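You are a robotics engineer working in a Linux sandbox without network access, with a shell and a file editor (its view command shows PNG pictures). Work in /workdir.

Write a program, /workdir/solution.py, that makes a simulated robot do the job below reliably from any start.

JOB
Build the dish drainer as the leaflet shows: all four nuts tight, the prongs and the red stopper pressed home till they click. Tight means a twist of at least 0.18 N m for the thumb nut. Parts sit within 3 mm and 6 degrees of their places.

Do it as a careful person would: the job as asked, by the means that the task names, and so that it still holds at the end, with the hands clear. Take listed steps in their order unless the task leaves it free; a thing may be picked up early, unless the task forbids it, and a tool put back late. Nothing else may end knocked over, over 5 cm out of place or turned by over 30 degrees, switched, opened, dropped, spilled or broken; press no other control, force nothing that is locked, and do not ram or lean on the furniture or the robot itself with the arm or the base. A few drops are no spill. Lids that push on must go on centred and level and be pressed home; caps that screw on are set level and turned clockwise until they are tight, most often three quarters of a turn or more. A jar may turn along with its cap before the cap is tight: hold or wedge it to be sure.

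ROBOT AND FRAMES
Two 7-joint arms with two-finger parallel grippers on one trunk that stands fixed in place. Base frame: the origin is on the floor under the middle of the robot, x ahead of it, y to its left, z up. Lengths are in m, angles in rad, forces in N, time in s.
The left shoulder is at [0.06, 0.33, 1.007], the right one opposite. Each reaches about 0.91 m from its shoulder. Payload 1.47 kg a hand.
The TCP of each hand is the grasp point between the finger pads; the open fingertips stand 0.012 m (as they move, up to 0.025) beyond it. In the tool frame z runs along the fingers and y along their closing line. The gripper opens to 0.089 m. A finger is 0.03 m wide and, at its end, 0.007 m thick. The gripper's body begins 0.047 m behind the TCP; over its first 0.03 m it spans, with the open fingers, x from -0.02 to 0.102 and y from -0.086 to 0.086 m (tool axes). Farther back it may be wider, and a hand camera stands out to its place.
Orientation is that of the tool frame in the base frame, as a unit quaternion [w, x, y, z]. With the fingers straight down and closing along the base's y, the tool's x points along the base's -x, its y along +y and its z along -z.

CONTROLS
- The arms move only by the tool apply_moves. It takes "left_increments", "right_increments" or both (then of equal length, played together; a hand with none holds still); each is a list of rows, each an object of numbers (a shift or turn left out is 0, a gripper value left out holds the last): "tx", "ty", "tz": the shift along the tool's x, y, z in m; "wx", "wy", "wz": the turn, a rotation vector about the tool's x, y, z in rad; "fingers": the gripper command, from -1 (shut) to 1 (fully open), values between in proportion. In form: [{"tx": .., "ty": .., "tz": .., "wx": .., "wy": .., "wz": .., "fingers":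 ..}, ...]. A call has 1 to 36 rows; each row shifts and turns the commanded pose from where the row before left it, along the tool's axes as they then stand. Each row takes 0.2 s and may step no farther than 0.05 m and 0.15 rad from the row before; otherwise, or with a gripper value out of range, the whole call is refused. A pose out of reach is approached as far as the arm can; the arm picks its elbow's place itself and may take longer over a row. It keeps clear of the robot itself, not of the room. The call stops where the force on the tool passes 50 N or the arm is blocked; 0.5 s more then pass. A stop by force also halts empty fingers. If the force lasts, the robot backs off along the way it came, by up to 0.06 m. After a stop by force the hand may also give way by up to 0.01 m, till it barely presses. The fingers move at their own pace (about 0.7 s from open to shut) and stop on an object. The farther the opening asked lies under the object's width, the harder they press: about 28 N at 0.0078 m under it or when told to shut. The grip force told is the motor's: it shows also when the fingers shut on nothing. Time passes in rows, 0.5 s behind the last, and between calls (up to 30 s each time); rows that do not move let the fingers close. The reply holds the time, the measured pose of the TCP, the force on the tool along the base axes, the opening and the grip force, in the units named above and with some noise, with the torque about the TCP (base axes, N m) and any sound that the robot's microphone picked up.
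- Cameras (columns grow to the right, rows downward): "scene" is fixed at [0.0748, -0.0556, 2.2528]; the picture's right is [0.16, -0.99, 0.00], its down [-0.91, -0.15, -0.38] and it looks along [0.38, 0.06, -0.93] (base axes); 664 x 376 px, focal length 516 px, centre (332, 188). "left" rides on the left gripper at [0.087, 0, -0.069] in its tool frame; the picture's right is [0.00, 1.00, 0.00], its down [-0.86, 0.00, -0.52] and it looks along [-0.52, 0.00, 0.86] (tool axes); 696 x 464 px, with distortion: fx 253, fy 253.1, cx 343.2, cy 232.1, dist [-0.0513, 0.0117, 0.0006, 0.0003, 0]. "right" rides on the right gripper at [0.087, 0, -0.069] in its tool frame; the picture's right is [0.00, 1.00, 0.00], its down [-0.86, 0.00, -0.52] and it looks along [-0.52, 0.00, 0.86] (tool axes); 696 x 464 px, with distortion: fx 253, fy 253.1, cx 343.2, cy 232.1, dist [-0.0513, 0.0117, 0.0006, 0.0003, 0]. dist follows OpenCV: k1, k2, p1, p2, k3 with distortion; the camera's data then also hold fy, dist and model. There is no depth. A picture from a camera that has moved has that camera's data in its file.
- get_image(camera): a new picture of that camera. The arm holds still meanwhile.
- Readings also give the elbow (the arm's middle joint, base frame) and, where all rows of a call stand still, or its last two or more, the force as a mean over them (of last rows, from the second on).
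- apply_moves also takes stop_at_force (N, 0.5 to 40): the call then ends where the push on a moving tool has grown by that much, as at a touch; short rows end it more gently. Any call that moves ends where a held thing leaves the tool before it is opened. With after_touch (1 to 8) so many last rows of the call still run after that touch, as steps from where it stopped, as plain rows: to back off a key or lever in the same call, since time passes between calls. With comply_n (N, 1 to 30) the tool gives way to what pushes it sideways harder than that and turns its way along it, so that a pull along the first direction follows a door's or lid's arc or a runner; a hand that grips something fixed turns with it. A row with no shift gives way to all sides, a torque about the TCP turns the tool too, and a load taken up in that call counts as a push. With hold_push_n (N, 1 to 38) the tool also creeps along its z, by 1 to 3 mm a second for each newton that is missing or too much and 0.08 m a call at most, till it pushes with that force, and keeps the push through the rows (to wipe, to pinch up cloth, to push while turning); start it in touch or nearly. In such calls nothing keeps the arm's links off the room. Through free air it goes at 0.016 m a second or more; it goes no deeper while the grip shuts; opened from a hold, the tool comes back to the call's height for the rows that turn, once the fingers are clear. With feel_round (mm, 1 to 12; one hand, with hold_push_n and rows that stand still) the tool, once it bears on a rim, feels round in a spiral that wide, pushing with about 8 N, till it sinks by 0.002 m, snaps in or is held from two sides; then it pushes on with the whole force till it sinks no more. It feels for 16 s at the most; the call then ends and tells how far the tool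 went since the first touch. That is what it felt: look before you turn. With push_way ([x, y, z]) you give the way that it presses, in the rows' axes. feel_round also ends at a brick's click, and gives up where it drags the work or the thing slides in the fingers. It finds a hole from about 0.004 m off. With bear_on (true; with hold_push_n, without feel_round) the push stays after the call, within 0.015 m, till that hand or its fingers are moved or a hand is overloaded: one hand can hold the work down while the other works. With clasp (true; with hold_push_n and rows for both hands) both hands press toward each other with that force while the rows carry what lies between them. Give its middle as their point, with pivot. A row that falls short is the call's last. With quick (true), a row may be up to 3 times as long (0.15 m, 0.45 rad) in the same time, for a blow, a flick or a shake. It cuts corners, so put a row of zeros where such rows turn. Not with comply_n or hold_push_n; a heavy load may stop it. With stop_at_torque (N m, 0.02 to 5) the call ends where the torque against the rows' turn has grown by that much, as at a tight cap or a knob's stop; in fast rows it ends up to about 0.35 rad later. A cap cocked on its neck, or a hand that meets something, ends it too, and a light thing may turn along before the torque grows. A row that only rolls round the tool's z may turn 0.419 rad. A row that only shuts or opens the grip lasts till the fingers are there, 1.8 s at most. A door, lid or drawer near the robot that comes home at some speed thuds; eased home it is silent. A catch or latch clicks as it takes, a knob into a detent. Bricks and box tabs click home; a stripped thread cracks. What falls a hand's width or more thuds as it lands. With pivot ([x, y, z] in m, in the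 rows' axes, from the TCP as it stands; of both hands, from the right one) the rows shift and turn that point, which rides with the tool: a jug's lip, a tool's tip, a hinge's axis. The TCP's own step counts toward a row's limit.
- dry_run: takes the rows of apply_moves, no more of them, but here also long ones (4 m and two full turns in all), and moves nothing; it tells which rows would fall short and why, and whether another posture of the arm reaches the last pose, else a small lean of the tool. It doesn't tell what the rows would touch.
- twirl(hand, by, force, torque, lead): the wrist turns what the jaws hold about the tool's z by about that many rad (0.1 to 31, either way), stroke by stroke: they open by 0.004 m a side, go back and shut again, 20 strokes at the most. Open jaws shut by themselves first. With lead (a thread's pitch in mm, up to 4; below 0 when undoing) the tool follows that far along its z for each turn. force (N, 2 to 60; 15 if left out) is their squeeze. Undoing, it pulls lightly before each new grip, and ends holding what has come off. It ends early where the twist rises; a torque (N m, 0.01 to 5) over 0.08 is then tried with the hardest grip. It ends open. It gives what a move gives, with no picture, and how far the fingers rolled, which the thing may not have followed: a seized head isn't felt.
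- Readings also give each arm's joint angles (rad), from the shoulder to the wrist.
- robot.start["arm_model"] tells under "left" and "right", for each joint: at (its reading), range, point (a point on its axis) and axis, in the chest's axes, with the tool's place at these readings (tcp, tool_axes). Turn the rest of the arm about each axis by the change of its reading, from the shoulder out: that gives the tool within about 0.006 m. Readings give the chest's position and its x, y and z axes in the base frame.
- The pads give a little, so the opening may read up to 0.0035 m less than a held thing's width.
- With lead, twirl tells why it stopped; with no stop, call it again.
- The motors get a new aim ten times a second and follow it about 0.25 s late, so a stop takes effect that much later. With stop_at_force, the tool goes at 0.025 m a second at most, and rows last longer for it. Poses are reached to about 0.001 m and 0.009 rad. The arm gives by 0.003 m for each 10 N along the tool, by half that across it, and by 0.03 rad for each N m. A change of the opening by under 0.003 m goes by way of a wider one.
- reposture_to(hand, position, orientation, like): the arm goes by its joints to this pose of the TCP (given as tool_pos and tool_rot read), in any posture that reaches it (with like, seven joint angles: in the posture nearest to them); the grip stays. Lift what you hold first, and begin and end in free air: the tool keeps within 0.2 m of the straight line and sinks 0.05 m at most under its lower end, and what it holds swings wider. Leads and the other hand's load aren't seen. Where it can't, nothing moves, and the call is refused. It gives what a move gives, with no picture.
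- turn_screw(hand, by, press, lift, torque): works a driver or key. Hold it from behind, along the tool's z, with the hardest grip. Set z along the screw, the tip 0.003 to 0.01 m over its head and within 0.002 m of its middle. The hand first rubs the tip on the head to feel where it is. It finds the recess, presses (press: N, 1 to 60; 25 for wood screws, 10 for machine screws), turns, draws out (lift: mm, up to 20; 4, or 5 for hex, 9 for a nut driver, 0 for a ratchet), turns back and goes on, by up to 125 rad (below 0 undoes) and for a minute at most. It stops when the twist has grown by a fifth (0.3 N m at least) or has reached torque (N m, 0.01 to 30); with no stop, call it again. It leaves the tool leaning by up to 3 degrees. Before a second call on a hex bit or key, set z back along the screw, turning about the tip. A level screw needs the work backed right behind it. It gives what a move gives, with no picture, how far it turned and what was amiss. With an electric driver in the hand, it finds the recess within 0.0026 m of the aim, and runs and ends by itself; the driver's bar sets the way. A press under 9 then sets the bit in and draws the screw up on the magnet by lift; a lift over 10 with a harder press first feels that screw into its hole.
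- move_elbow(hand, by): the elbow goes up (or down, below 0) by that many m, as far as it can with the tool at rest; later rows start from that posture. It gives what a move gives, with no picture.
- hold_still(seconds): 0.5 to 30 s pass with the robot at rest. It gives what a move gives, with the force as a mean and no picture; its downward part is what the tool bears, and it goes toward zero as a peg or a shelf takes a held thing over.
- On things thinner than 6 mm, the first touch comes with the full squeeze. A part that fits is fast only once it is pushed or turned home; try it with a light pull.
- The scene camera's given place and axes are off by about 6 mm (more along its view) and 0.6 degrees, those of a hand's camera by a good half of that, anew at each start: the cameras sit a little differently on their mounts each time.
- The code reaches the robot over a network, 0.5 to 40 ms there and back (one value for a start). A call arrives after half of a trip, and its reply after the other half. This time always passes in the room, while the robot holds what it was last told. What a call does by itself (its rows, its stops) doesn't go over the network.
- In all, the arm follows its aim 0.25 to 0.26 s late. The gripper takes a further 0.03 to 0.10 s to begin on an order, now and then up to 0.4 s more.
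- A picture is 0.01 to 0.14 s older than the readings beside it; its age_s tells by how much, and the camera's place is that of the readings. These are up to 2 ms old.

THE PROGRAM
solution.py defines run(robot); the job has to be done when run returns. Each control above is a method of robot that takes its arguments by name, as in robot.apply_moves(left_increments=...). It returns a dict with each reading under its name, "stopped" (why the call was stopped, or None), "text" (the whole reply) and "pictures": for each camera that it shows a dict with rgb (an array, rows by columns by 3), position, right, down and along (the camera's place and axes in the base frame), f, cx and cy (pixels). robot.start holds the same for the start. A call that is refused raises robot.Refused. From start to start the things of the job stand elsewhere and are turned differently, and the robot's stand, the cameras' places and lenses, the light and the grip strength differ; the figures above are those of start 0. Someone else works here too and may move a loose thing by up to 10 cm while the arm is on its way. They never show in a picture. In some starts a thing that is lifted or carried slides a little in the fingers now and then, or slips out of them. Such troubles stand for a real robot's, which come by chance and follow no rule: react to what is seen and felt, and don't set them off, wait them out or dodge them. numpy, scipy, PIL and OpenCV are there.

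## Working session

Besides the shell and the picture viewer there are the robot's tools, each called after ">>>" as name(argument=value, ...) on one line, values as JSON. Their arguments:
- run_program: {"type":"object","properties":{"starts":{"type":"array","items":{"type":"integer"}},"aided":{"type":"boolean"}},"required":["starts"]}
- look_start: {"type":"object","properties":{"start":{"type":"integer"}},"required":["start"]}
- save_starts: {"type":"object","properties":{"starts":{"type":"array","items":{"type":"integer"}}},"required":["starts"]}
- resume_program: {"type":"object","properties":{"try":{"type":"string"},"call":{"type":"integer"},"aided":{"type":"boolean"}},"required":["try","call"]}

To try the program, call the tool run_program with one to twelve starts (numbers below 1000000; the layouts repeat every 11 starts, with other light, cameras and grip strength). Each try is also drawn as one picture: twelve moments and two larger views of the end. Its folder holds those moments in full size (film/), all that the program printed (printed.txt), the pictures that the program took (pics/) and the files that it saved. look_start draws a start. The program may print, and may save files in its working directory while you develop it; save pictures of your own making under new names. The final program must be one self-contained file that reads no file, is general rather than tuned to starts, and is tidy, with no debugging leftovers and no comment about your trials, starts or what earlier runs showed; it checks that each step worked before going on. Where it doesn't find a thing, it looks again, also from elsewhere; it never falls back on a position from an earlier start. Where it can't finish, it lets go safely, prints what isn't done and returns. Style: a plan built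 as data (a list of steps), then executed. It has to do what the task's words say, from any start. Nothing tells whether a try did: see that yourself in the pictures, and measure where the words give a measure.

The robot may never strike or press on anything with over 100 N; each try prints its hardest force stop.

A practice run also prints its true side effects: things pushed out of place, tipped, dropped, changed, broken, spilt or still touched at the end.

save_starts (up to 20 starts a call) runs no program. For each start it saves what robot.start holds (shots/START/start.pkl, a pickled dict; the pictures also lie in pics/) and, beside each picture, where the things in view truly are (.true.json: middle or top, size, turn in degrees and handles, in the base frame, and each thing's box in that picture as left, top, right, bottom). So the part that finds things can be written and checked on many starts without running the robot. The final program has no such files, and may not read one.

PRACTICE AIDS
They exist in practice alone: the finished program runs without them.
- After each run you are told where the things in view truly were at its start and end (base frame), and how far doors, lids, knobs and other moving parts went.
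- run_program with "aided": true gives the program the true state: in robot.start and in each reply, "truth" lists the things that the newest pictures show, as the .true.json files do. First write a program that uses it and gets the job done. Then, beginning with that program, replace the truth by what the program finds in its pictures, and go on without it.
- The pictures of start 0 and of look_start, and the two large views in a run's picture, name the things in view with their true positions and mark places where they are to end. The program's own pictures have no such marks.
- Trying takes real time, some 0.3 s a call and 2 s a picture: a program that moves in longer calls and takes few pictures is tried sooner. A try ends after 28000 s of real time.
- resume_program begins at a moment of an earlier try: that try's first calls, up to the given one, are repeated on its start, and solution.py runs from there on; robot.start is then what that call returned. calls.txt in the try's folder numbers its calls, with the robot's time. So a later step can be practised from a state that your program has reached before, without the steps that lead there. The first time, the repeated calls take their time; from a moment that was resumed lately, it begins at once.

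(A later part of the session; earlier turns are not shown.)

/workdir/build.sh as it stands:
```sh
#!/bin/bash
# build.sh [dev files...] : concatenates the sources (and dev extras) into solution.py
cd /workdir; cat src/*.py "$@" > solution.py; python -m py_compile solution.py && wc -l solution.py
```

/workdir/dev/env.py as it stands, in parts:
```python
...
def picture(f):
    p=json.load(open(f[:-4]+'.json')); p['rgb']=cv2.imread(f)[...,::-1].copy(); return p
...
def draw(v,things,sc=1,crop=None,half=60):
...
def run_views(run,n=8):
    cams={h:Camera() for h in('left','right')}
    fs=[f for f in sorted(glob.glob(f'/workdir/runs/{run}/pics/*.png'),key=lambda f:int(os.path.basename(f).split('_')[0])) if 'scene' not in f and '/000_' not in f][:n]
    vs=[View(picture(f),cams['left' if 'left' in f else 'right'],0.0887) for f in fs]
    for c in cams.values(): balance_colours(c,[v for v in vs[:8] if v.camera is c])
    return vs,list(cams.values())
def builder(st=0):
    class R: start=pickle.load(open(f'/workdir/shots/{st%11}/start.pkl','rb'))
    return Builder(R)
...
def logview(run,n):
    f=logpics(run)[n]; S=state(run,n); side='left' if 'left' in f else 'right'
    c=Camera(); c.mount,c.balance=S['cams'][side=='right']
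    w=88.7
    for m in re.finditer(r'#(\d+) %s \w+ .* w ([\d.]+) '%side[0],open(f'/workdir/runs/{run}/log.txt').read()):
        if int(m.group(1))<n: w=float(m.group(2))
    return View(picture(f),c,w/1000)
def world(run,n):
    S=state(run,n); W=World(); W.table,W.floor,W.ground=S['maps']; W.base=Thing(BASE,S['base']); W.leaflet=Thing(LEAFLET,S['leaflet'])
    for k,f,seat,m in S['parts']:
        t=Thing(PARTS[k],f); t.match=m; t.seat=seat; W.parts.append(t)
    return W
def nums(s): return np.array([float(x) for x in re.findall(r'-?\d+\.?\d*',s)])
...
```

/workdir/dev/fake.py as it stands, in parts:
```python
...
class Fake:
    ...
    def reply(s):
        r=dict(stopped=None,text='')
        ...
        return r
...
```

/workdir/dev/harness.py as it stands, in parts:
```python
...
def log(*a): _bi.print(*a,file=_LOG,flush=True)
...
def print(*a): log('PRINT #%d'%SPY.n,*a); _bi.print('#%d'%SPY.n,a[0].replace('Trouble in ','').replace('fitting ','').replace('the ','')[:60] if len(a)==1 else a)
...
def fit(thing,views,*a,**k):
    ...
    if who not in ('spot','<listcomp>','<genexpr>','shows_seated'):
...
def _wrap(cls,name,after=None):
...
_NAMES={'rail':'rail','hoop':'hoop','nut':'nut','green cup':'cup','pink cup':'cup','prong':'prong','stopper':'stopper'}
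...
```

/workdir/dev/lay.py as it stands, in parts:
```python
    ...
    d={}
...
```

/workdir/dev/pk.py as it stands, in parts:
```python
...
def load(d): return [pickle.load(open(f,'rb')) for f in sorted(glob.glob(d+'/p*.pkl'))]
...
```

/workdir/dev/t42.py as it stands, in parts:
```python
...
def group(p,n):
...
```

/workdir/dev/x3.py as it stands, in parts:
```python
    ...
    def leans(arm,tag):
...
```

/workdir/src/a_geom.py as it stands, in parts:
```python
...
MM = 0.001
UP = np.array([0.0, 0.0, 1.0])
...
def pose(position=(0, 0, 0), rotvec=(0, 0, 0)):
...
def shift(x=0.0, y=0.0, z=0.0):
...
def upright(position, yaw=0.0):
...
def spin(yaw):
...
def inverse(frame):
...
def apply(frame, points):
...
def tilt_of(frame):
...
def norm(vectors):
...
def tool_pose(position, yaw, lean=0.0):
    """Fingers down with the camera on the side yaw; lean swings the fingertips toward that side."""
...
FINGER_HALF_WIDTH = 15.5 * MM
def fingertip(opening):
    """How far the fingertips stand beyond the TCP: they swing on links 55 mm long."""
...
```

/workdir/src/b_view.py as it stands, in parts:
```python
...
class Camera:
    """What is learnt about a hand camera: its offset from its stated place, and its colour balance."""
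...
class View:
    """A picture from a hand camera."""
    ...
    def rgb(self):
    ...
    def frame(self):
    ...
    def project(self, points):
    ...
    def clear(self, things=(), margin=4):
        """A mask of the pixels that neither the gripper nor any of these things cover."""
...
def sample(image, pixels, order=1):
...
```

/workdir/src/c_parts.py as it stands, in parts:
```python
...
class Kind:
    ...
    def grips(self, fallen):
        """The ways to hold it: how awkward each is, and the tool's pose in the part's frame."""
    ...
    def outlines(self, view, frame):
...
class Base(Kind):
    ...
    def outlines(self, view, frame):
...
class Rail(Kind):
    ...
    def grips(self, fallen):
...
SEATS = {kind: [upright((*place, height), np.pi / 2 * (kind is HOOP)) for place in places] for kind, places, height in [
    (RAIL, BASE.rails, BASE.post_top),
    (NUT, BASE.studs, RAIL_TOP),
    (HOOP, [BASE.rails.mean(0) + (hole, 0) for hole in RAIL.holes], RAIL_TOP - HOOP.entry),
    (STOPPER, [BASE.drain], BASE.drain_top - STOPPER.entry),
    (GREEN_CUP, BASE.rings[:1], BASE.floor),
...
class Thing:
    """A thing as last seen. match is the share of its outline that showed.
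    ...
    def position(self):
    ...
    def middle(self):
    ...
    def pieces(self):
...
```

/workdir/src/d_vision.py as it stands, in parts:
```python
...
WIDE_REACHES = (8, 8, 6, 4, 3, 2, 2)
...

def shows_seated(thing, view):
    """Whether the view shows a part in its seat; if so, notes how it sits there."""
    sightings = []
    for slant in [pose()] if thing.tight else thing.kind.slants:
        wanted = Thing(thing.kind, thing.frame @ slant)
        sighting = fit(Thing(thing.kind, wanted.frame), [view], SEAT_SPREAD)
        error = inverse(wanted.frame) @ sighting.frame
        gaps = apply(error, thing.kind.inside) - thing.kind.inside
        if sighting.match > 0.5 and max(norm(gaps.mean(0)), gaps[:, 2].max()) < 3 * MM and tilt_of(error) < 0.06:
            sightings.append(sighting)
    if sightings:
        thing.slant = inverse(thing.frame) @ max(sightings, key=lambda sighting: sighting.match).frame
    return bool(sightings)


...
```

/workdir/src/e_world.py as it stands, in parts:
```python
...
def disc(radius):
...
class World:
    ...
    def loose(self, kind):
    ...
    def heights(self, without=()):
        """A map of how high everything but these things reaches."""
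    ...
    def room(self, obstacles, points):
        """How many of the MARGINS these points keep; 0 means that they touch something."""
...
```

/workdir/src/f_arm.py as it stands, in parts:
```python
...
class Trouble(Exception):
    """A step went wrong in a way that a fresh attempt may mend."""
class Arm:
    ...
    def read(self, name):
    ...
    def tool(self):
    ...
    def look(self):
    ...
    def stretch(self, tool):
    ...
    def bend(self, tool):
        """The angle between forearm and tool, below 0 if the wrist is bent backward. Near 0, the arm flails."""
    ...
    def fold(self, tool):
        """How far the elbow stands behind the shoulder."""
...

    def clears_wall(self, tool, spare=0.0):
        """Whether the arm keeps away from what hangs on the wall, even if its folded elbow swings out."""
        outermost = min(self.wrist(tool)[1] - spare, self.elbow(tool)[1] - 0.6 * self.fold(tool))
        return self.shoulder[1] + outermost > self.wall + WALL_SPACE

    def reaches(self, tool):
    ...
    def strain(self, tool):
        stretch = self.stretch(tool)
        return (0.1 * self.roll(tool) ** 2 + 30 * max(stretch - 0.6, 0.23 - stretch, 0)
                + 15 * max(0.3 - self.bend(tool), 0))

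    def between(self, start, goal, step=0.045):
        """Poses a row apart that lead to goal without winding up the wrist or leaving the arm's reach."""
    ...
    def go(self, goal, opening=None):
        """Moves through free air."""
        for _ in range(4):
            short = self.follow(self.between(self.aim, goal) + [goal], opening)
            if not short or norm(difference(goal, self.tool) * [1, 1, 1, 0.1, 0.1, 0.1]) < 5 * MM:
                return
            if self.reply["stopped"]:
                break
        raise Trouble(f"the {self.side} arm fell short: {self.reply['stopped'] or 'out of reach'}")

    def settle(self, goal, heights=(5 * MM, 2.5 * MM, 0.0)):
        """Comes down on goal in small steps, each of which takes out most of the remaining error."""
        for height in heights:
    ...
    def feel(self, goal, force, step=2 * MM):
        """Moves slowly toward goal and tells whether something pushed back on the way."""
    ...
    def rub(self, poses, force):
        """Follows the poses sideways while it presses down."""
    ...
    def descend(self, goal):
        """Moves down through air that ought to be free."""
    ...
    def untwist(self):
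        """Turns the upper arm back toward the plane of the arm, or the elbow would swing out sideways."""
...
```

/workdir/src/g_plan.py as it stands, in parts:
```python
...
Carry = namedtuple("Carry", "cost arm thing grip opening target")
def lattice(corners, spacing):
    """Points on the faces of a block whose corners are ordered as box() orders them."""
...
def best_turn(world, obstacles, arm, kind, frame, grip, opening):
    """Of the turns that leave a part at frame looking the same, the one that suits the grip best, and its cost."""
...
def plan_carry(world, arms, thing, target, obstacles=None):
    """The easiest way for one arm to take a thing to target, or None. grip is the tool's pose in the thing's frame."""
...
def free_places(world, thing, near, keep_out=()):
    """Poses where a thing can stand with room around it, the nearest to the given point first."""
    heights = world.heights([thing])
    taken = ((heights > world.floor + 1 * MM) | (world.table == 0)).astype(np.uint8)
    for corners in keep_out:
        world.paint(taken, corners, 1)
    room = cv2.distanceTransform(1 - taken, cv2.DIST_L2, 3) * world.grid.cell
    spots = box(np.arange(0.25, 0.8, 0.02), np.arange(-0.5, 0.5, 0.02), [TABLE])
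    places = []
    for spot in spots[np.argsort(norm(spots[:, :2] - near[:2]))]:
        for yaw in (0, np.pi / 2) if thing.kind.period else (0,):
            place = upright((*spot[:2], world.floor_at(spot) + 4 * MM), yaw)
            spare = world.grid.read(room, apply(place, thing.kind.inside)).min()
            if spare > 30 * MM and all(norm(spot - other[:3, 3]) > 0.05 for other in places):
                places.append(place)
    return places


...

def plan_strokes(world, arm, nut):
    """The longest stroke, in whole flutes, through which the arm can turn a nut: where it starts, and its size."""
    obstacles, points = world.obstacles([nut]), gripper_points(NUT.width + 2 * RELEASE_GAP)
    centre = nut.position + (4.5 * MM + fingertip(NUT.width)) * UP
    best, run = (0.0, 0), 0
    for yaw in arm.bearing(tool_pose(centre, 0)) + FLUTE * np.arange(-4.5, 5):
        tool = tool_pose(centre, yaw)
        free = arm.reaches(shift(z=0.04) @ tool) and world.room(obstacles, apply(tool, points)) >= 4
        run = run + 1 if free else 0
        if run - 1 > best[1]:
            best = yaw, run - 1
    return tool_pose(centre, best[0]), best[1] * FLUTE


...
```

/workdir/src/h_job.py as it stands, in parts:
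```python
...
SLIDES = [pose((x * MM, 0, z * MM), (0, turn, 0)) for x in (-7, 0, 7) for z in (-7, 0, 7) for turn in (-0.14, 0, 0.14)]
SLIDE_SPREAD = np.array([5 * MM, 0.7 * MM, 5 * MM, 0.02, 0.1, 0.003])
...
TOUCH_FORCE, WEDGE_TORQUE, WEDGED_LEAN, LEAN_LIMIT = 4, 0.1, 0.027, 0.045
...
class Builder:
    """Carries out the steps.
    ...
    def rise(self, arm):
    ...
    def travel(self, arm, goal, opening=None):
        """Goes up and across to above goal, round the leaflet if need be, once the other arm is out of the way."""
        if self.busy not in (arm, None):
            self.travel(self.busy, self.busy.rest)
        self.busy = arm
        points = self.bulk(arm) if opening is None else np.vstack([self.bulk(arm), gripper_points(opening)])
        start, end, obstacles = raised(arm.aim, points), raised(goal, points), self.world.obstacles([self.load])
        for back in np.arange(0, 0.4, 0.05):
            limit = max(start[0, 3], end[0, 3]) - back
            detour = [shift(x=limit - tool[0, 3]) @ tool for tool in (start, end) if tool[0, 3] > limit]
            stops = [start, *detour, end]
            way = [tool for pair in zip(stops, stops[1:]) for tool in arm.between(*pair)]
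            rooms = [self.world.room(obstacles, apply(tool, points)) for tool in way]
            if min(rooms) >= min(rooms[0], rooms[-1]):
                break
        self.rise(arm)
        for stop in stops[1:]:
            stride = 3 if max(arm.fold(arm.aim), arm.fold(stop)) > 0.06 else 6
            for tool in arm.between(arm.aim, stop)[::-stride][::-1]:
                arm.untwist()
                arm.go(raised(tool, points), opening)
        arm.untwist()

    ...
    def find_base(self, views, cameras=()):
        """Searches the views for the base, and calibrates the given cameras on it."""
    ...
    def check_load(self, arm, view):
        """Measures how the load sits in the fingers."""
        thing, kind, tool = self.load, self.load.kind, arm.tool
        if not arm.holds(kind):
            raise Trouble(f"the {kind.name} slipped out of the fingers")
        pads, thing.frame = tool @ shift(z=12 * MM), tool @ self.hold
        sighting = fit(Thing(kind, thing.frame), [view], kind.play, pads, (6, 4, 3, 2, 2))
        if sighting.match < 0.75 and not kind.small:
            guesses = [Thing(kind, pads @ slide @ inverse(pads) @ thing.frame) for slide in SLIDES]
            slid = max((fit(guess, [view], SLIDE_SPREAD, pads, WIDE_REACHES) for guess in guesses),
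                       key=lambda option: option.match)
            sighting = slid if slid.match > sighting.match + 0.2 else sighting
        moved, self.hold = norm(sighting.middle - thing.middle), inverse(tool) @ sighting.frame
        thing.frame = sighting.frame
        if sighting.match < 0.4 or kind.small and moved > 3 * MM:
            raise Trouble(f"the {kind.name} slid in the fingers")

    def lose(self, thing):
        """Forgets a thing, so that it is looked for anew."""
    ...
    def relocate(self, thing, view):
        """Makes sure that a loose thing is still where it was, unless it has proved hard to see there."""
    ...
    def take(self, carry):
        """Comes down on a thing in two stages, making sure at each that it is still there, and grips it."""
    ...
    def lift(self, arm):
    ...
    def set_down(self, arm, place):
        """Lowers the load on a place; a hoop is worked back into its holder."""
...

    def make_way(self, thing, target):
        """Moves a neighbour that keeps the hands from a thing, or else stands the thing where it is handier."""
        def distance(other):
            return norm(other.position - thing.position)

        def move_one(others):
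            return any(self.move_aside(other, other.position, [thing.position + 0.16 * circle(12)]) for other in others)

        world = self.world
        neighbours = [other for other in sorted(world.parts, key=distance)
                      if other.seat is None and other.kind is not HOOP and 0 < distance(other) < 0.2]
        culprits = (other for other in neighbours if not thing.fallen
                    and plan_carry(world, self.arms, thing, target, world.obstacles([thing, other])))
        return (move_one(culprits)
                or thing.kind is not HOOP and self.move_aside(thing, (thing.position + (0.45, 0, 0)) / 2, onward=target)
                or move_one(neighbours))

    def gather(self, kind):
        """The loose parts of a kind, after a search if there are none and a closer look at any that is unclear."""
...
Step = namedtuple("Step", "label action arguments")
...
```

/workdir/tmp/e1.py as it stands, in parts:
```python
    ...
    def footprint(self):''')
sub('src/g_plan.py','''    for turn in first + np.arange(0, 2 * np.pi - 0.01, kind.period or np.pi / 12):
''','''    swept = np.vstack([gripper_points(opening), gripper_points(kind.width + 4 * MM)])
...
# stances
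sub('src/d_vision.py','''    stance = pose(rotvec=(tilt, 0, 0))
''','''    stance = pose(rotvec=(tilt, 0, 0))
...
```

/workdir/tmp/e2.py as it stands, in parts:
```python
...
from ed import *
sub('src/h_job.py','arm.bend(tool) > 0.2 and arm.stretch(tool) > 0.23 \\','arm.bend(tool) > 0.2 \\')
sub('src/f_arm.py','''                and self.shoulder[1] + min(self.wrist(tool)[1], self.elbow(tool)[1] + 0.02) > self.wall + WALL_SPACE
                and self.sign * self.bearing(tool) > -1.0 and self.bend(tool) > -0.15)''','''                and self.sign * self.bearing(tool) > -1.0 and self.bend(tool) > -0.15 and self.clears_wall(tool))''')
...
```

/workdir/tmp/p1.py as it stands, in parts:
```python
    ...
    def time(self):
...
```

```bash
cd /workdir/dev; sed -n 40,70p env.py; cat > t47.py <<'E'
from env import *
run='035_start236'
vs,cams=run_views(run,24); B=builder(236); B.find_base(vs[:8],cams); fit(B.world.base,vs,reaches=WIDE_REACHES,cameras=cams); base=B.world.base
print(base.position,base.match); pickle.dump((base.frame,[(c.mount,c.balance) for c in cams]),open('c236.pkl','wb'))
ims=[]
for n in (223,313,360,362,515,517):
    v=View(picture(f'/workdir/runs/{run}/pics/{n}_left.png'),cams[0],0.0247); tool=v.tool
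    stud=min((base.frame@s for s in SEATS[NUT]),key=lambda s:norm(s[:2,3]-tool[:2,3]))
    g=min(NUT.grips(False),key=lambda g:tilt_of(tool@inverse(g[1]))+20*norm((tool@inverse(g[1]))[:2,3]-stud[:2,3])+0.001*g[0])[1]
    f=tool@inverse(g); pads=tool@shift(z=12*MM)
    s=fit(Thing(NUT,f),[v],NUT.play,pads,(6,4,3,2,2))
    t0=time.time(); sl=[fit(Thing(NUT,pads@d@inverse(pads)@f),[v],SLIDE_SPREAD,pads,WIDE_REACHES) for d in SLIDES]; sl.sort(key=lambda t:-t.match)
    print(n,'tilt %.2f'%(np.pi-tilt_of(tool)),(f[:2,3]-stud[:2,3])*1000,'nominal m%.2f'%s.match,(s.middle-Thing(NUT,f).middle)@tool[:3,:3]*1000,'|',[('%.2f'%t.match,((t.middle-Thing(NUT,f).middle)@tool[:3,:3]*1000).round(1).tolist()) for t in sl[:3]],'%.1fs'%(time.time()-t0))
    ims.append(np.vstack([draw(v,[s],2,f[:3,3],54),draw(v,sl[:1],2,f[:3,3],54)]))
cv2.imwrite('../tmp/a.png',np.clip(np.hstack(ims)[...,::-1]*1.5,0,255).astype(np.uint8))
E
time python t47.py
```

```text
    fs=[f for f in sorted(glob.glob(f'/workdir/runs/{run}/pics/*.png'),key=lambda f:int(os.path.basename(f).split('_')[0])) if '/000_' not in f]
    if len(fs)>len(ns): fs=fs[-len(ns):]
    return dict(zip(ns,fs))
def state(run,n):
    fs=sorted(glob.glob(f'/workdir/runs/{run}/s[0-9]*.pkl'))
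    S=pickle.load(open(([f for f in fs if int(f[-8:-4])<=n] or fs[:1])[-1],'rb'))
    if S['maps'] is None: S['maps']=pickle.load(open(fs[0],'rb'))['maps']
    return S
def logview(run,n):
    f=logpics(run)[n]; S=state(run,n); side='left' if 'left' in f else 'right'
    c=Camera(); c.mount,c.balance=S['cams'][side=='right']
    w=88.7
    for m in re.finditer(r'#(\d+) %s \w+ .* w ([\d.]+) '%side[0],open(f'/workdir/runs/{run}/log.txt').read()):
        if int(m.group(1))<n: w=float(m.group(2))
    return View(picture(f),c,w/1000)
def world(run,n):
    S=state(run,n); W=World(); W.table,W.floor,W.ground=S['maps']; W.base=Thing(BASE,S['base']); W.leaflet=Thing(LEAFLET,S['leaflet'])
    for k,f,seat,m in S['parts']:
        t=Thing(PARTS[k],f); t.match=m; t.seat=seat; W.parts.append(t)
    return W
def nums(s): return np.array([float(x) for x in re.findall(r'-?\d+\.?\d*',s)])
def inhands(run,name):
    L=open(f'/workdir/runs/{run}/log.txt').read().split('\n'); out=[]
    for i,l in enumerate(L):
        if l.startswith('  inhand '+name):
            n=int(re.search(r'#(\d+) pic',' '.join(L[i-6:i][::-1])).group(1)); v=logview(run,n); k=[p for p in PARTS if p.name==name][0]
            e=nums(l); p=nums(L[i-1])[-3:]*MM
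            out.append((n,v,p+v.tool[:3,:3]@e[:3]*MM,e[3],p))
    return out
[0.56 0.06 0.74] 0.9111186899696971
223 tilt 0.01 [-0.46 -0.08] nominal m0.94 [-2.16  0.3  -1.34] | [('0.97', [-0.2, 0.0, -3.5]), ('0.95', [-2.3, 0.2, -1.2]), ('0.95', [0.2, -0.0, -3.8])] 0.5s
313 tilt 0.16 [1.83 2.43] nominal m0.50 [-0.44 -0.09 -0.14] | [('0.94', [-1.4, 0.3, 6.9]), ('0.92', [-0.7, 0.2, 6.1]), ('0.92', [-1.6, 0.3, 7.3])] 0.5s
360 tilt 0.01 [1.18 4.78] nominal m0.59 [ 1.37 -0.63 -0.11] | [('0.97', [-2.2, -0.1, -5.2]), ('0.96', [-3.6, -0.0, -3.6]), ('0.95', [-4.0, 0.1, -3.5])] 0.5s
362 tilt 0.01 [-0.25  2.26] nominal m0.38 [ 1.29 -0.06 -0.06] | [('0.98', [-4.7, 0.1, -2.8]), ('0.98', [-2.6, 0.2, -4.8]), ('0.97', [-3.4, 0.1, -4.1])] 0.5s
515 tilt 0.15 [3.96 1.81] nominal m0.92 [-1.24  0.26 -1.64] | [('0.99', [0.7, 0.1, -3.7]), ('0.98', [4.5, 0.1, -7.5]), ('0.98', [3.2, 0.1, -6.2])] 0.5s
517 tilt 0.15 [1.7  2.99] nominal m0.89 [-1.32  0.15 -1.53] | [('0.98', [3.9, 0.0, -6.8]), ('0.98', [3.3, 0.1, -6.3]), ('0.98', [2.9, 0.0, -6.0])] 0.5s
real	0m7.864s
user	0m7.585s
sys	0m0.344s
```

View /workdir/tmp/a.png

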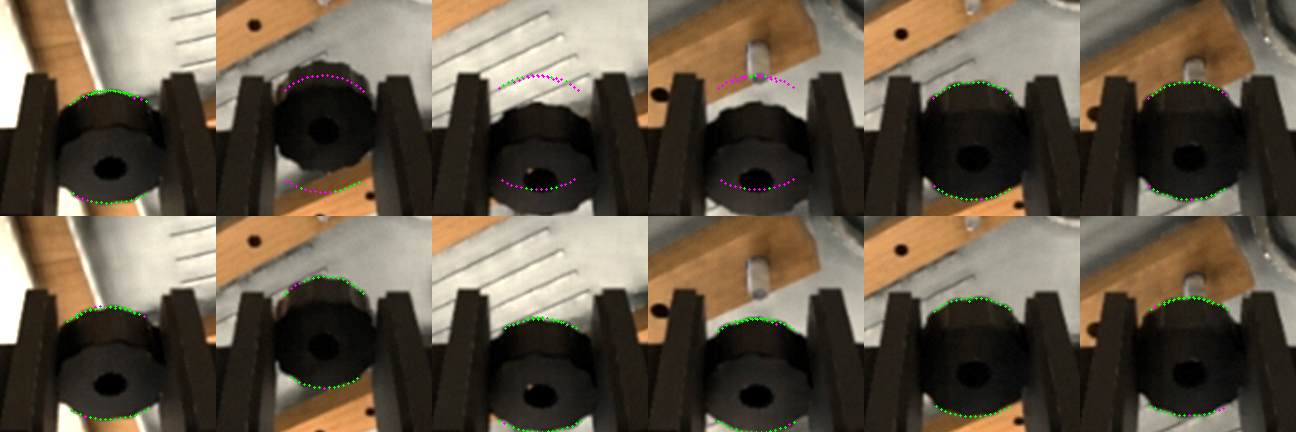

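```bash
cd /workdir/dev; cat > t48.py <<'E'
from env import *
ms=[];ims=[]
for lf in sorted(glob.glob('/workdir/runs/0[12]*/log.txt')):
    run=lf.split('/')[-2]
    if int(run[:3])<18: continue
    L=open(lf).read().split('\n')
    for i,l in enumerate(L):
        m=re.match(r'  fit check_load (nut|stopper) m([\d.]+)',l)
        if not m: continue
        ms.append(float(m.group(2)))
        if ms[-1]>=0.75: continue
        try:
            n=int(re.search(r'#(\d+) pic',' '.join(L[i-6:i][::-1])).group(1)); v=logview(run,n)
        except Exception as e: print(run,e); continue
        k=NUT if m.group(1)=='nut' else STOPPER; f=upright(nums(l)[-3:]*MM); pads=v.tool@shift(z=12*MM)
        s=fit(Thing(k,f),[v],k.play*0.01,pads,(2,))
        t=max((fit(Thing(k,pads@d@inverse(pads)@f),[v],SLIDE_SPREAD,pads,WIDE_REACHES) for d in SLIDES),key=lambda t:t.match)
        nxt=[x for x in L[i:i+60] if x.startswith(('PRINT','  seated'))][:1]
        print(len(ims),run,n,k.name,ms[-1],'slid %.2f'%t.match,(t.middle-s.middle)@v.tool[:3,:3]*1000,nxt and nxt[0][-45:])
        ims.append(draw(v,[s],2,f[:3,3],50))
print(len(ms),np.percentile(ms,[1,5,10,50]))
ims=ims[:24]; ims+=[ims[0]*0]*(-len(ims)%6)
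cv2.imwrite('../tmp/a.png',np.clip(np.vstack([np.hstack(ims[i:i+6]) for i in range(0,len(ims),6)])[...,::-1]*1.4,0,255).astype(np.uint8))
E
time python t48.py | tail -40
```

```text
0 018_start178 210 nut 0.39 slid 0.98 [ 4.26  0.38 -6.04] tting nut 2 of 4: the nut slid in the fingers
1 018_start180 394 nut 0.19 slid 0.98 [-4.02 -0.33 -1.47] tting nut 3 of 4: the nut slid in the fingers
2 018_start183 508 nut 0.67 slid 0.93 [ 3.45 -0.18 -5.85] []
3 019_start193 448 nut 0.67 slid 0.98 [ 5.2   0.04 -7.81] tting nut 3 of 4: the nut slid in the fingers
4 019_start194 744 stopper 0.54 slid 0.99 [-0.4  -0.12  0.36] er True m0.98 [ 0.2 -0.   0.2  6.4  2.1  0.1]
5 019_start197 355 nut 0.63 slid 1.00 [-5.58 -0.06 -9.37] ut True m0.85 [ 0.6  0.7  6.2 -0.7 -1.4  0.1]
6 020_start208 356 nut 0.69 slid 0.99 [-4.65  0.04 -9.96] ut True m0.94 [ 0.4  0.5  6.1  0.6 -2.  -0. ]
7 020_start208 448 nut 0.6 slid 0.86 [-8.92 -0.13  9.32] ut True m0.90 [ 0.4 -0.6  6.1  2.  -0.6  0. ]
8 020_start208 450 nut 0.69 slid 0.87 [-7.37  0.06  7.91] ut True m0.90 [ 0.4 -0.6  6.1  2.  -0.6  0. ]
376 [0.62 0.8  0.84 0.95]
real	0m5.772s
user	0m5.760s
sys	0m0.193s
```

View /workdir/tmp/a.png

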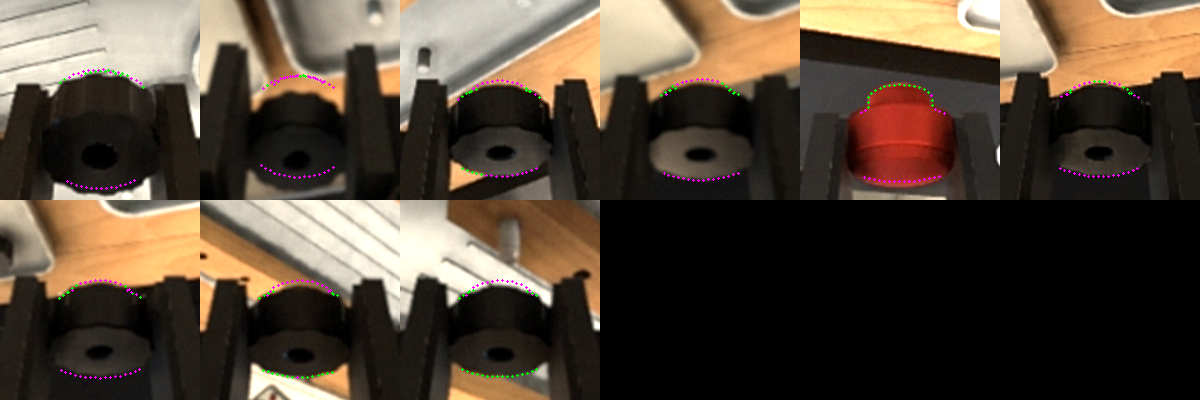

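```bash
cd /workdir/dev; cat > t49.py <<'E'
from env import *
def through(thing,view):
    _, points, outward = thing.kind.outlines(view, thing.frame)[0]
    pixels = view.project(points) - 6 * outward
    g=sample(view.rgb[..., 1] * view.clear(), pixels)/thing.kind.colour[1]
    return [(g>k).mean() for k in (1.8,2.3)]+[np.percentile(g,90)]
R=[]
for lf in sorted(glob.glob('/workdir/runs/0[12]*/log.txt')):
    run=lf.split('/')[-2]
    if int(run[:3])<18: continue
    L=open(lf).read().split('\n')
    for i,l in enumerate(L):
        m=re.match(r'  fit check_load (nut|stopper) m([\d.]+)',l)
        if not m: continue
        n=int(re.search(r'#(\d+) pic',' '.join(L[i-6:i][::-1])).group(1)); v=logview(run,n)
        k=NUT if m.group(1)=='nut' else STOPPER; f=upright(nums(l)[-3:]*MM)
        R.append((through(Thing(k,f),v),run,n,k.name,m.group(2)))
for r in sorted(R,key=lambda r:-r[0][2])[:10]: print(np.array(r[0]),*r[1:])
base,cs=pickle.load(open('c236.pkl','rb')); c=Camera(); c.mount,c.balance=cs[0]
for n in (223,313,360,362,515,517):
    v=View(picture(f'/workdir/runs/035_start236/pics/{n}_left.png'),c,0.0247); tool=v.tool
    stud=min((base@s for s in SEATS[NUT]),key=lambda s:norm(s[:2,3]-tool[:2,3]))
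    g=min(NUT.grips(False),key=lambda g:tilt_of(tool@inverse(g[1]))+20*norm((tool@inverse(g[1]))[:2,3]-stud[:2,3])+0.001*g[0])[1]
    s=fit(Thing(NUT,tool@inverse(g)),[v],NUT.play,tool@shift(z=12*MM),(6,4,3,2,2)); print(n,np.array(through(s,v)))
E
time python t49.py
```

```text
[0.42 0.19 2.61] 027_start220 407 nut 0.83
[0.38 0.16 2.53] 027_start220 409 nut 0.83
[0.33 0.14 2.45] 018_start180 394 nut 0.19
[0.46 0.12 2.33] 027_start220 266 nut 0.78
[0.34 0.   2.17] 020_start132 482 nut 0.83
[0.39 0.   2.13] 019_start198 429 nut 0.82
[0.34 0.01 2.12] 019_start198 476 nut 0.85
[0.26 0.04 2.11] 027_start220 268 nut 0.87
[0.42 0.   2.06] 027_start220 596 nut 0.84
[0.44 0.   2.04] 027_start220 501 nut 0.86
223 [0.   0.   0.69]
313 [0.06 0.06 1.16]
360 [0.41 0.39 3.33]
362 [0.45 0.39 2.78]
515 [0.   0.   0.46]
517 [0.   0.   0.46]
real	0m11.152s
user	0m10.116s
sys	0m0.706s
```

```bash
cd /workdir/dev; python - <<'E'
s=open('t49.py').read()
a=s.index('    pixels = view'); b=s.index('R=[]')
s=s[:a]+'''    image=view.rgb[..., 1] * view.clear()
    inner, outer = (sample(image, view.project(points) + step * outward) for step in (-5, 5))
    lit=outer>55
    return [(inner[lit]>k*outer[lit]).sum()/max(lit.sum(),15) for k in (0.6,0.9,0.75)]
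'''+s[b:]
open('t49.py','w').write(s)
E
python t49.py
```

```text
[1.   0.73 1.  ] 018_start180 394 nut 0.19
[1.  0.5 1. ] 027_start220 268 nut 0.87
[0.87 0.32 0.74] 027_start220 409 nut 0.83
[0.88 0.12 0.6 ] 020_start132 482 nut 0.83
[0.82 0.29 0.56] 027_start220 266 nut 0.78
[0.91 0.19 0.5 ] 027_start220 407 nut 0.83
[0.5  0.07 0.43] 020_start199 353 nut 0.88
[0.5  0.39 0.43] 020_start199 530 nut 0.80
[0.52 0.3  0.41] 018_start177 496 nut 0.77
[0.83 0.07 0.38] 019_start198 478 nut 0.93
223 [0. 0. 0.]
313 [0.07 0.   0.  ]
360 [1.   0.85 0.92]
362 [1.   0.95 1.  ]
515 [0. 0. 0.]
517 [0. 0. 0.]
```

```bash
cd /workdir; python - <<'E'
def rep(f,a,b):
    s=open(f).read(); assert s.count(a)==1,(f,a,s.count(a)); open(f,'w').write(s.replace(a,b))
rep('src/d_vision.py','''def shows_seated(thing, view):''','''def stands_out(thing, view):
    """Whether a dark part's outline has something dark within it, and doesn't just run along lines behind it."""
    _, points, outward = thing.kind.outlines(view, thing.frame)[0]
    inner, outer = (sample(view.rgb[..., 1] * view.clear(), view.project(points) + step * outward) for step in (-5, 5))
    lit = outer > 55
    return (inner > 0.8 * outer)[lit].sum() < 0.6 * max(lit.sum(), 15)


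def shows_seated(thing, view):''')
rep('src/h_job.py','''        if sighting.match < 0.75 and not kind.small:
''','''        if sighting.match < 0.75 and kind.small:
            sighting.match *= stands_out(sighting, view)
        elif sighting.match < 0.75:
''')
rep('src/h_job.py','''            stride = 3 if max(arm.fold(arm.aim), arm.fold(stop)) > 0.06 else 6
''','''            stride = min(arm.stride(arm.aim), arm.stride(stop))
''')
rep('src/f_arm.py','''    def clears_wall(self''','''    def cramped(self, tool):
        """Whether the tool leans far on a folded arm, whose elbow is then apt to swing out."""
        return tool[2, 2] > -0.84 and self.stretch(tool) < 0.45

    def stride(self, tool):
        """How many rows may pass near this pose before the elbow is seen to."""
        return 1 if self.cramped(tool) else 3 if self.fold(tool) > 0.06 else 6

    def clears_wall(self''')
rep('src/f_arm.py','''                + 15 * max(0.3 - self.bend(tool), 0))''','''                + 15 * max(0.3 - self.bend(tool), 0) + 8 * (self.cramped(tool) and self.shoulder[1] < self.wall + 0.35))''')
rep('src/f_arm.py','''            if self.reply["stopped"]:
                break
        raise Trouble(f"the {self.side} arm fell short: {self.reply['stopped'] or 'out of reach'}")''','''            if self.reply["stopped"]:
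                break
        reason = self.reply["stopped"] or "out of reach"
        if "arm on something" in reason:
            self.untwist()
        raise Trouble(f"the {self.side} arm fell short: {reason}")''')
rep('src/g_plan.py','''    heights = world.heights([thing])
    taken = ((heights > world.floor + 1 * MM) | (world.table == 0)).astype(np.uint8)''','''    heights, table = world.heights([thing]), cv2.erode(world.table, disc(15 * thing.fallen))
    taken = ((heights > world.floor + 1 * MM) | (table == 0)).astype(np.uint8)''')
rep('src/g_plan.py','''def plan_strokes(''','''def plan_drag(world, arms, rail, onward):
    """A carry that drags a rail sideways under the fingertips to where it can be taken to onward, or None."""
    obstacles, body, goals = world.obstacles([rail]), lattice(RAIL.pieces[0], 8 * MM) + 5 * MM * UP, []
    for side in (1, -1):
        for distance in np.arange(8, 41, 4) * MM:
            goal = rail.frame @ shift(y=side * distance)
            if not world.room(obstacles, apply(goal, body)):
                break
            carry = plan_carry(world, arms, Thing(RAIL, goal), onward, obstacles)
            goals += [(carry.cost + 60 * distance, goal)] if carry else []
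    options = []
    for (effort, goal), arm, lean in product(sorted(goals, key=lambda option: option[0])[:1], arms, RAIL.leans[:5]):
        height = RAIL.height + 2 * MM + FINGER_HALF_WIDTH * abs(np.sin(lean))
        grip = tool_pose(height * UP, 0, lean) @ shift(z=-fingertip(0.0))
        cost, turn = best_turn(world, obstacles, arm, RAIL, rail.frame, grip, 0.0)
        if turn is not None and arm.reaches(goal @ turn @ grip):
            options.append(Carry(effort + cost + 5 * abs(lean), arm, rail, turn @ grip, 0.0, goal))
    return min(options, key=lambda carry: carry.cost, default=None)


def plan_strokes(''')
rep('src/h_job.py','''    def make_way(self, thing, target):
        """Moves a neighbour that keeps the hands from a thing, or else stands the thing where it is handier."""''','''    def drag_clear(self, rail, onward):
        """Drags a rail away from what it lies against, and tells whether there was a way to."""
        carry = plan_drag(self.world, self.arms, rail, onward)
        if carry:
            arm, step = carry.arm, shift(*carry.target[:2, 3] - rail.position[:2])
            self.travel(arm, rail.frame @ carry.grip, carry.opening)
            self.relocate(rail, arm.look())
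            arm.descend(shift(z=10 * MM) @ rail.frame @ carry.grip)
            arm.settle(rail.frame @ carry.grip, (6 * MM, 3 * MM))
            arm.feel(shift(z=-10 * MM) @ arm.aim, TOUCH_FORCE - 1, 1 * MM)
            arm.rub(arm.between(arm.aim, step @ arm.aim, 2 * MM), TOUCH_FORCE)
            rail.frame, rail.examined, rail.match = step @ rail.frame, False, 0.0
            self.rise(arm)
        return bool(carry)

    def make_way(self, thing, target):
        """Moves a neighbour that keeps the hands from a thing, or else the thing to where it is handier."""''')
rep('src/h_job.py','''        return (move_one(culprits)
''','''        return (move_one(culprits)
                or thing.kind is RAIL and not thing.fallen and self.drag_clear(thing, target)
''')
E
cat > dev/x9.py <<'E'
_ap=assembly_plan
def assembly_plan(): 
    p=_ap(); return p[:4]+p[-1:]
for _n in ('drag_clear','make_way','move_aside'): _wrap(Builder,_n)
_pd=plan_drag
def plan_drag(w,a,r,o):
    t0=_time.time(); c=_pd(w,a,r,o); log('  PLAN_DRAG',r.position*1000,c and (c.cost,c.arm.side,c.target[:3,3]*1000),'%.1fs'%(_time.time()-t0)); return c
E
./build.sh dev/harness.py dev/x9.py
```

```text
2128 solution.py
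```

>>> run_program(starts=[232,240], aided=true)

```text
start 232: the program ran to its end; ended at 334 s after 213 calls; force stops 0; side effects: none; picture: runs/037_start232/film.png
truly, at the start (base frame, m): drainer base middle [0.699, -0.097, 0.764], turned -89.0 degrees; beech rail middle [0.645, 0.15, 0.752], turned 0.0 degrees; beech rail middle [0.645, 0.205, 0.752], turned 0.0 degrees; plate hoop middle [0.72, -0.316, 0.791], turned -90.0 degrees; plate hoop middle [0.72, -0.355, 0.791], turned -90.0 degrees; plate hoop middle [0.72, -0.392, 0.791], turned -90.0 degrees; plate hoop middle [0.72, -0.431, 0.791], turned -90.0 degrees; plate hoop middle [0.72, -0.468, 0.791], turned -90.0 degrees; plate hoop middle [0.72, -0.506, 0.791], turned -90.0 degrees; cutlery cup middle [0.783, -0.604, 0.784], turned -87.0 degrees; cutlery cup middle [0.522, -0.481, 0.788], turned 103.0 degrees; thumb nut middle [0.521, 0.283, 0.752], turned -70.0 degrees; thumb nut middle [0.834, 0.335, 0.748], turned -48.0 degrees; thumb nut middle [0.574, 0.268, 0.752], turned -95.0 degrees; thumb nut middle [0.504, 0.397, 0.748], turned 154.0 degrees; glass prong middle [0.486, -0.065, 0.783], turned 179.0 degrees
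truly, at the end (base frame, m): drainer base middle [0.624, -0.092, 0.764], turned -88.0 degrees; beech rail middle [0.704, -0.052, 0.768], turned 92.0 degrees; beech rail middle [0.595, -0.058, 0.768], turned -88.0 degrees; plate hoop middle [0.72, -0.316, 0.791], turned -90.0 degrees; plate hoop middle [0.72, -0.355, 0.791], turned -90.0 degrees; plate hoop middle [0.72, -0.392, 0.791], turned -90.0 degrees; plate hoop middle [0.72, -0.43, 0.791], turned -90.0 degrees; plate hoop middle [0.72, -0.468, 0.791], turned -90.0 degrees; plate hoop middle [0.72, -0.506, 0.791], turned -90.0 degrees; cutlery cup middle [0.783, -0.604, 0.784], turned -87.0 degrees; cutlery cup middle [0.522, -0.481, 0.788], turned 103.0 degrees; thumb nut middle [0.521, 0.283, 0.752], turned -70.0 degrees; thumb nut middle [0.834, 0.335, 0.748], turned -48.0 degrees; thumb nut middle [0.574, 0.268, 0.752], turned -95.0 degrees; thumb nut middle [0.504, 0.397, 0.748], turned 154.0 degrees; glass prong middle [0.55, -0.339, 0.787], turned 148.0 degrees
#213 The dish drainer is built.

start 240: the program ran to its end; ended at 359 s after 231 calls; force stops 0; side effects: none; picture: runs/037_start240/film.png
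truly, at the start (base frame, m): drainer base middle [0.678, 0.055, 0.764], turned -87.0 degrees; beech rail middle [0.645, 0.3, 0.752], turned 0.0 degrees; beech rail middle [0.645, 0.355, 0.752], turned 0.0 degrees; plate hoop middle [0.724, -0.181, 0.791], turned -91.0 degrees; plate hoop middle [0.723, -0.219, 0.791], turned -91.0 degrees; plate hoop middle [0.723, -0.257, 0.791], turned -91.0 degrees; plate hoop middle [0.723, -0.295, 0.791], turned -91.0 degrees; plate hoop middle [0.722, -0.333, 0.791], turned -91.0 degrees; plate hoop middle [0.722, -0.371, 0.791], turned -91.0 degrees; cutlery cup middle [0.491, -0.004, 0.784], turned 14.0 degrees; cutlery cup middle [0.605, -0.222, 0.788], turned -50.0 degrees; thumb nut middle [0.497, 0.114, 0.748], turned -5.0 degrees; thumb nut middle [0.501, 0.215, 0.748], turned 97.0 degrees; thumb nut middle [0.459, 0.421, 0.748], turned -38.0 degrees; thumb nut middle [0.675, 0.438, 0.752], turned -81.0 degrees; glass prong middle [0.517, 0.569, 0.783], turned -74.0 degrees
truly, at the end (base frame, m): drainer base middle [0.596, 0.057, 0.764], turned -86.0 degrees; beech rail middle [0.566, 0.091, 0.768], turned -86.0 degrees; beech rail middle [0.676, 0.098, 0.768], turned -86.0 degrees; plate hoop middle [0.724, -0.181, 0.791], turned -91.0 degrees; plate hoop middle [0.723, -0.219, 0.791], turned -91.0 degrees; plate hoop middle [0.723, -0.257, 0.791], turned -91.0 degrees; plate hoop middle [0.723, -0.295, 0.791], turned -91.0 degrees; plate hoop middle [0.722, -0.333, 0.791], turned -91.0 degrees; plate hoop middle [0.722, -0.371, 0.791], turned -91.0 degrees; cutlery cup middle [0.551, -0.28, 0.788], turned -2.0 degrees; cutlery cup middle [0.605, -0.222, 0.788], turned -50.0 degrees; thumb nut middle [0.61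, 0.42, 0.752], turned 39.0 degrees; thumb nut middle [0.549, 0.419, 0.752], turned 157.0 degrees; thumb nut middle [0.459, 0.421, 0.748], turned -38.0 degrees; thumb nut middle [0.675, 0.438, 0.752], turned -81.0 degrees; glass prong middle [0.517, 0.569, 0.783], turned -74.0 degrees
#231 The dish drainer is built.
```

```bash
cd /workdir; cat dev/x7.py | head -40; cat > dev/x9.py <<'E'
_ap=assembly_plan; DONE=[]
LAY={1:(0.699,-0.097),2:(0.535,0.057),3:(0.484,-0.002),4:(0.682,0.021),5:(0.562,0.059),6:(0.635,-0.038),7:(0.448,0.062),8:(0.593,0.051),9:(0.678,0.055),10:(0.647,0.001)}
for _n in ('drag_clear','make_way','move_aside'): _wrap(Builder,_n)
_pd=plan_drag; GOAL=[]
def plan_drag(w,a,r,o):
    t0=_time.time(); c=_pd(w,a,r,o)
    if GOAL: c=c._replace(target=GOAL.pop())
    log('  PLAN_DRAG',r.position*1000,c and (c.cost,c.arm.side,c.target[:3,3]*1000),'%.1fs'%(_time.time()-t0)); return c
def _tr(name): log('  TRUE',[(t['centre'],t['yaw'],t['tilt']) for t in SPY.truth if name in t['name'] and 'centre' in t])
_ga=Builder.gather
def _g2(B,kind):
    r=_ga(B,kind); log('  GATHER',[((t.position*1000).round().tolist(),round(np.degrees(tilt_of(t.frame))),round(t.match,2)) for t in r]); _tr(_NAMES[kind.name]); return r
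Builder.gather=_g2
def together(B,gap,which):
    if DONE: return
    DONE.append(1); W=B.world
    r,o=sorted(W.loose(RAIL),key=lambda t:which*t.position[1])
    y=apply(inverse(r.frame),o.position)[1]; GOAL.append(r.frame@shift(y=y-np.sign(y)*(22+gap)*MM))
    B.drag_clear(r,W.base.frame@SEATS[RAIL][0]); B.lose(r); raise Trouble('forced')
class Any(Thing): fallen=True
def tip(B,kind,times,near):
    if DONE: return
    DONE.append(1); W=B.world
    t=min(W.loose(kind),key=lambda t:abs(t.position[0]-0.55)); t.__class__=Any
    for k in range(1,times+1):
        ly=Thing(kind,pose(rotvec=(k*np.pi/2-1e-3,0,0))); rest=shift(*-ly.middle[:2],-ly.bottom)@ly.frame; ob=W.obstacles([t])
        cs=[]
        for p in free_places(W,t,np.array(near))[:12]:
            cs+=filter(None,[plan_carry(W,B.arms,t,p@spin(y)@rest,ob) for y in np.arange(0,6,np.pi/4)])
            if cs and min(c.cost for c in cs)<5: break
        c=min(cs,key=lambda c:c.cost); B.take(c); B.lift(c.arm); B.origin=c.target; B.set_down(c.arm,c.target)
    B.lose(t); raise Trouble('forced')
def stand(B,kind):
    W=B.world
    for _ in range(5):
        ts=[t for t in B.gather(kind) if t.fallen]
        if not ts: return
        if not B.make_way(ts[0],W.base.frame@SEATS[kind][0]): break
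    raise Trouble('cannot stand')
def assembly_plan():
    b=[t for t in SPY.start['truth'] if t['name']=='drainer base'][0]['centre']
    lay=min(LAY,key=lambda k:norm(np.subtract(LAY[k],b[:2]))); p=_ap()
    R={2:(0,1),3:(6,-1),7:(2,-1),9:(3,1)}; T={5:(NUT,2,(0.42,-0.06)),8:(PINK_CUP,1,(0.5,-0.2)),6:(PRONG,1,(0.5,0.1))}
    if lay in R: return p[:2]+[Step('force',together,R[lay])]+p[2:4]+p[-1:]
    return p[:2]+[Step('force',tip,T[lay]),Step('stand',stand,T[lay][:1])]+p[-1:]
ATTEMPTS=3
E
./build.sh dev/harness.py dev/x9.py
```

```text
# ---- experiment: rails only, with deliberate misses
_settle=Arm.settle; MISS=[]
def settle(self,goal,heights=(5*MM,2.5*MM,0.0)):
    if _sys._getframe(1).f_code.co_name=='insert' and MISS:
        end,ang=MISS.pop(); p=apply(goal@BB.hold,(end*.11,0,0)); goal=pose(p,(0,0,ang))@shift(*-p)@goal; log('MISS',end,ang)
    return _settle(self,goal,heights)
Arm.settle=settle
_cl2=Builder.check_load
def _g2(B,arm,v):
    _cl2(B,arm,v)
    if _sys._getframe(1).f_code.co_name=='rock' and _sys._getframe(1).f_locals['_']:
        b=_fit(Thing(BASE,B.world.base.frame),[v],BASE_FITS[1][0]*[1,1,.2,.1,.1,1],None,WIDE_REACHES,[B.load])
        log('ROCK',apply(inverse(B.world.base.frame)@B.load.frame,[(-.11,0,0),(.11,0,0)]).ravel()*1000,'grip',arm.read('finger_force'),'base',difference(b.frame,B.world.base.frame)[[0,1,5]]*1000)
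Builder.check_load=_g2
_rub=Arm.rub
DROP=[]
def rub(s,*a):
    if DROP: DROP.pop(); BB.origin=None; raise Trouble('TEST let go')
    _rub(s,*a)
Arm.rub=rub
def _run(robot):
    global BB
    BB=B=restore(robot)[0] if '_STATE' in globals() else Builder(robot)
    def do(f,*a):
        for _ in range(3):
            try: B.recover(); return f(*a)
            except Trouble as t: print(str(t))
    do(B.survey); do(B.slide_base,SEATS[RAIL]+SEATS[NUT],LEAST_SUPPORT)
    R=np.random.default_rng()
    for n,s in enumerate(SEATS[RAIL]):
        MISS[:]=[(R.choice([1,-1]),.014*R.choice([1,-1])) if R.random()<.75 else (10,.002*R.choice([1,-1]))]
        DROP[:]=[1]; do(B.fit_part,RAIL,s)
    do(B.withdraw)
2167 solution.py
```

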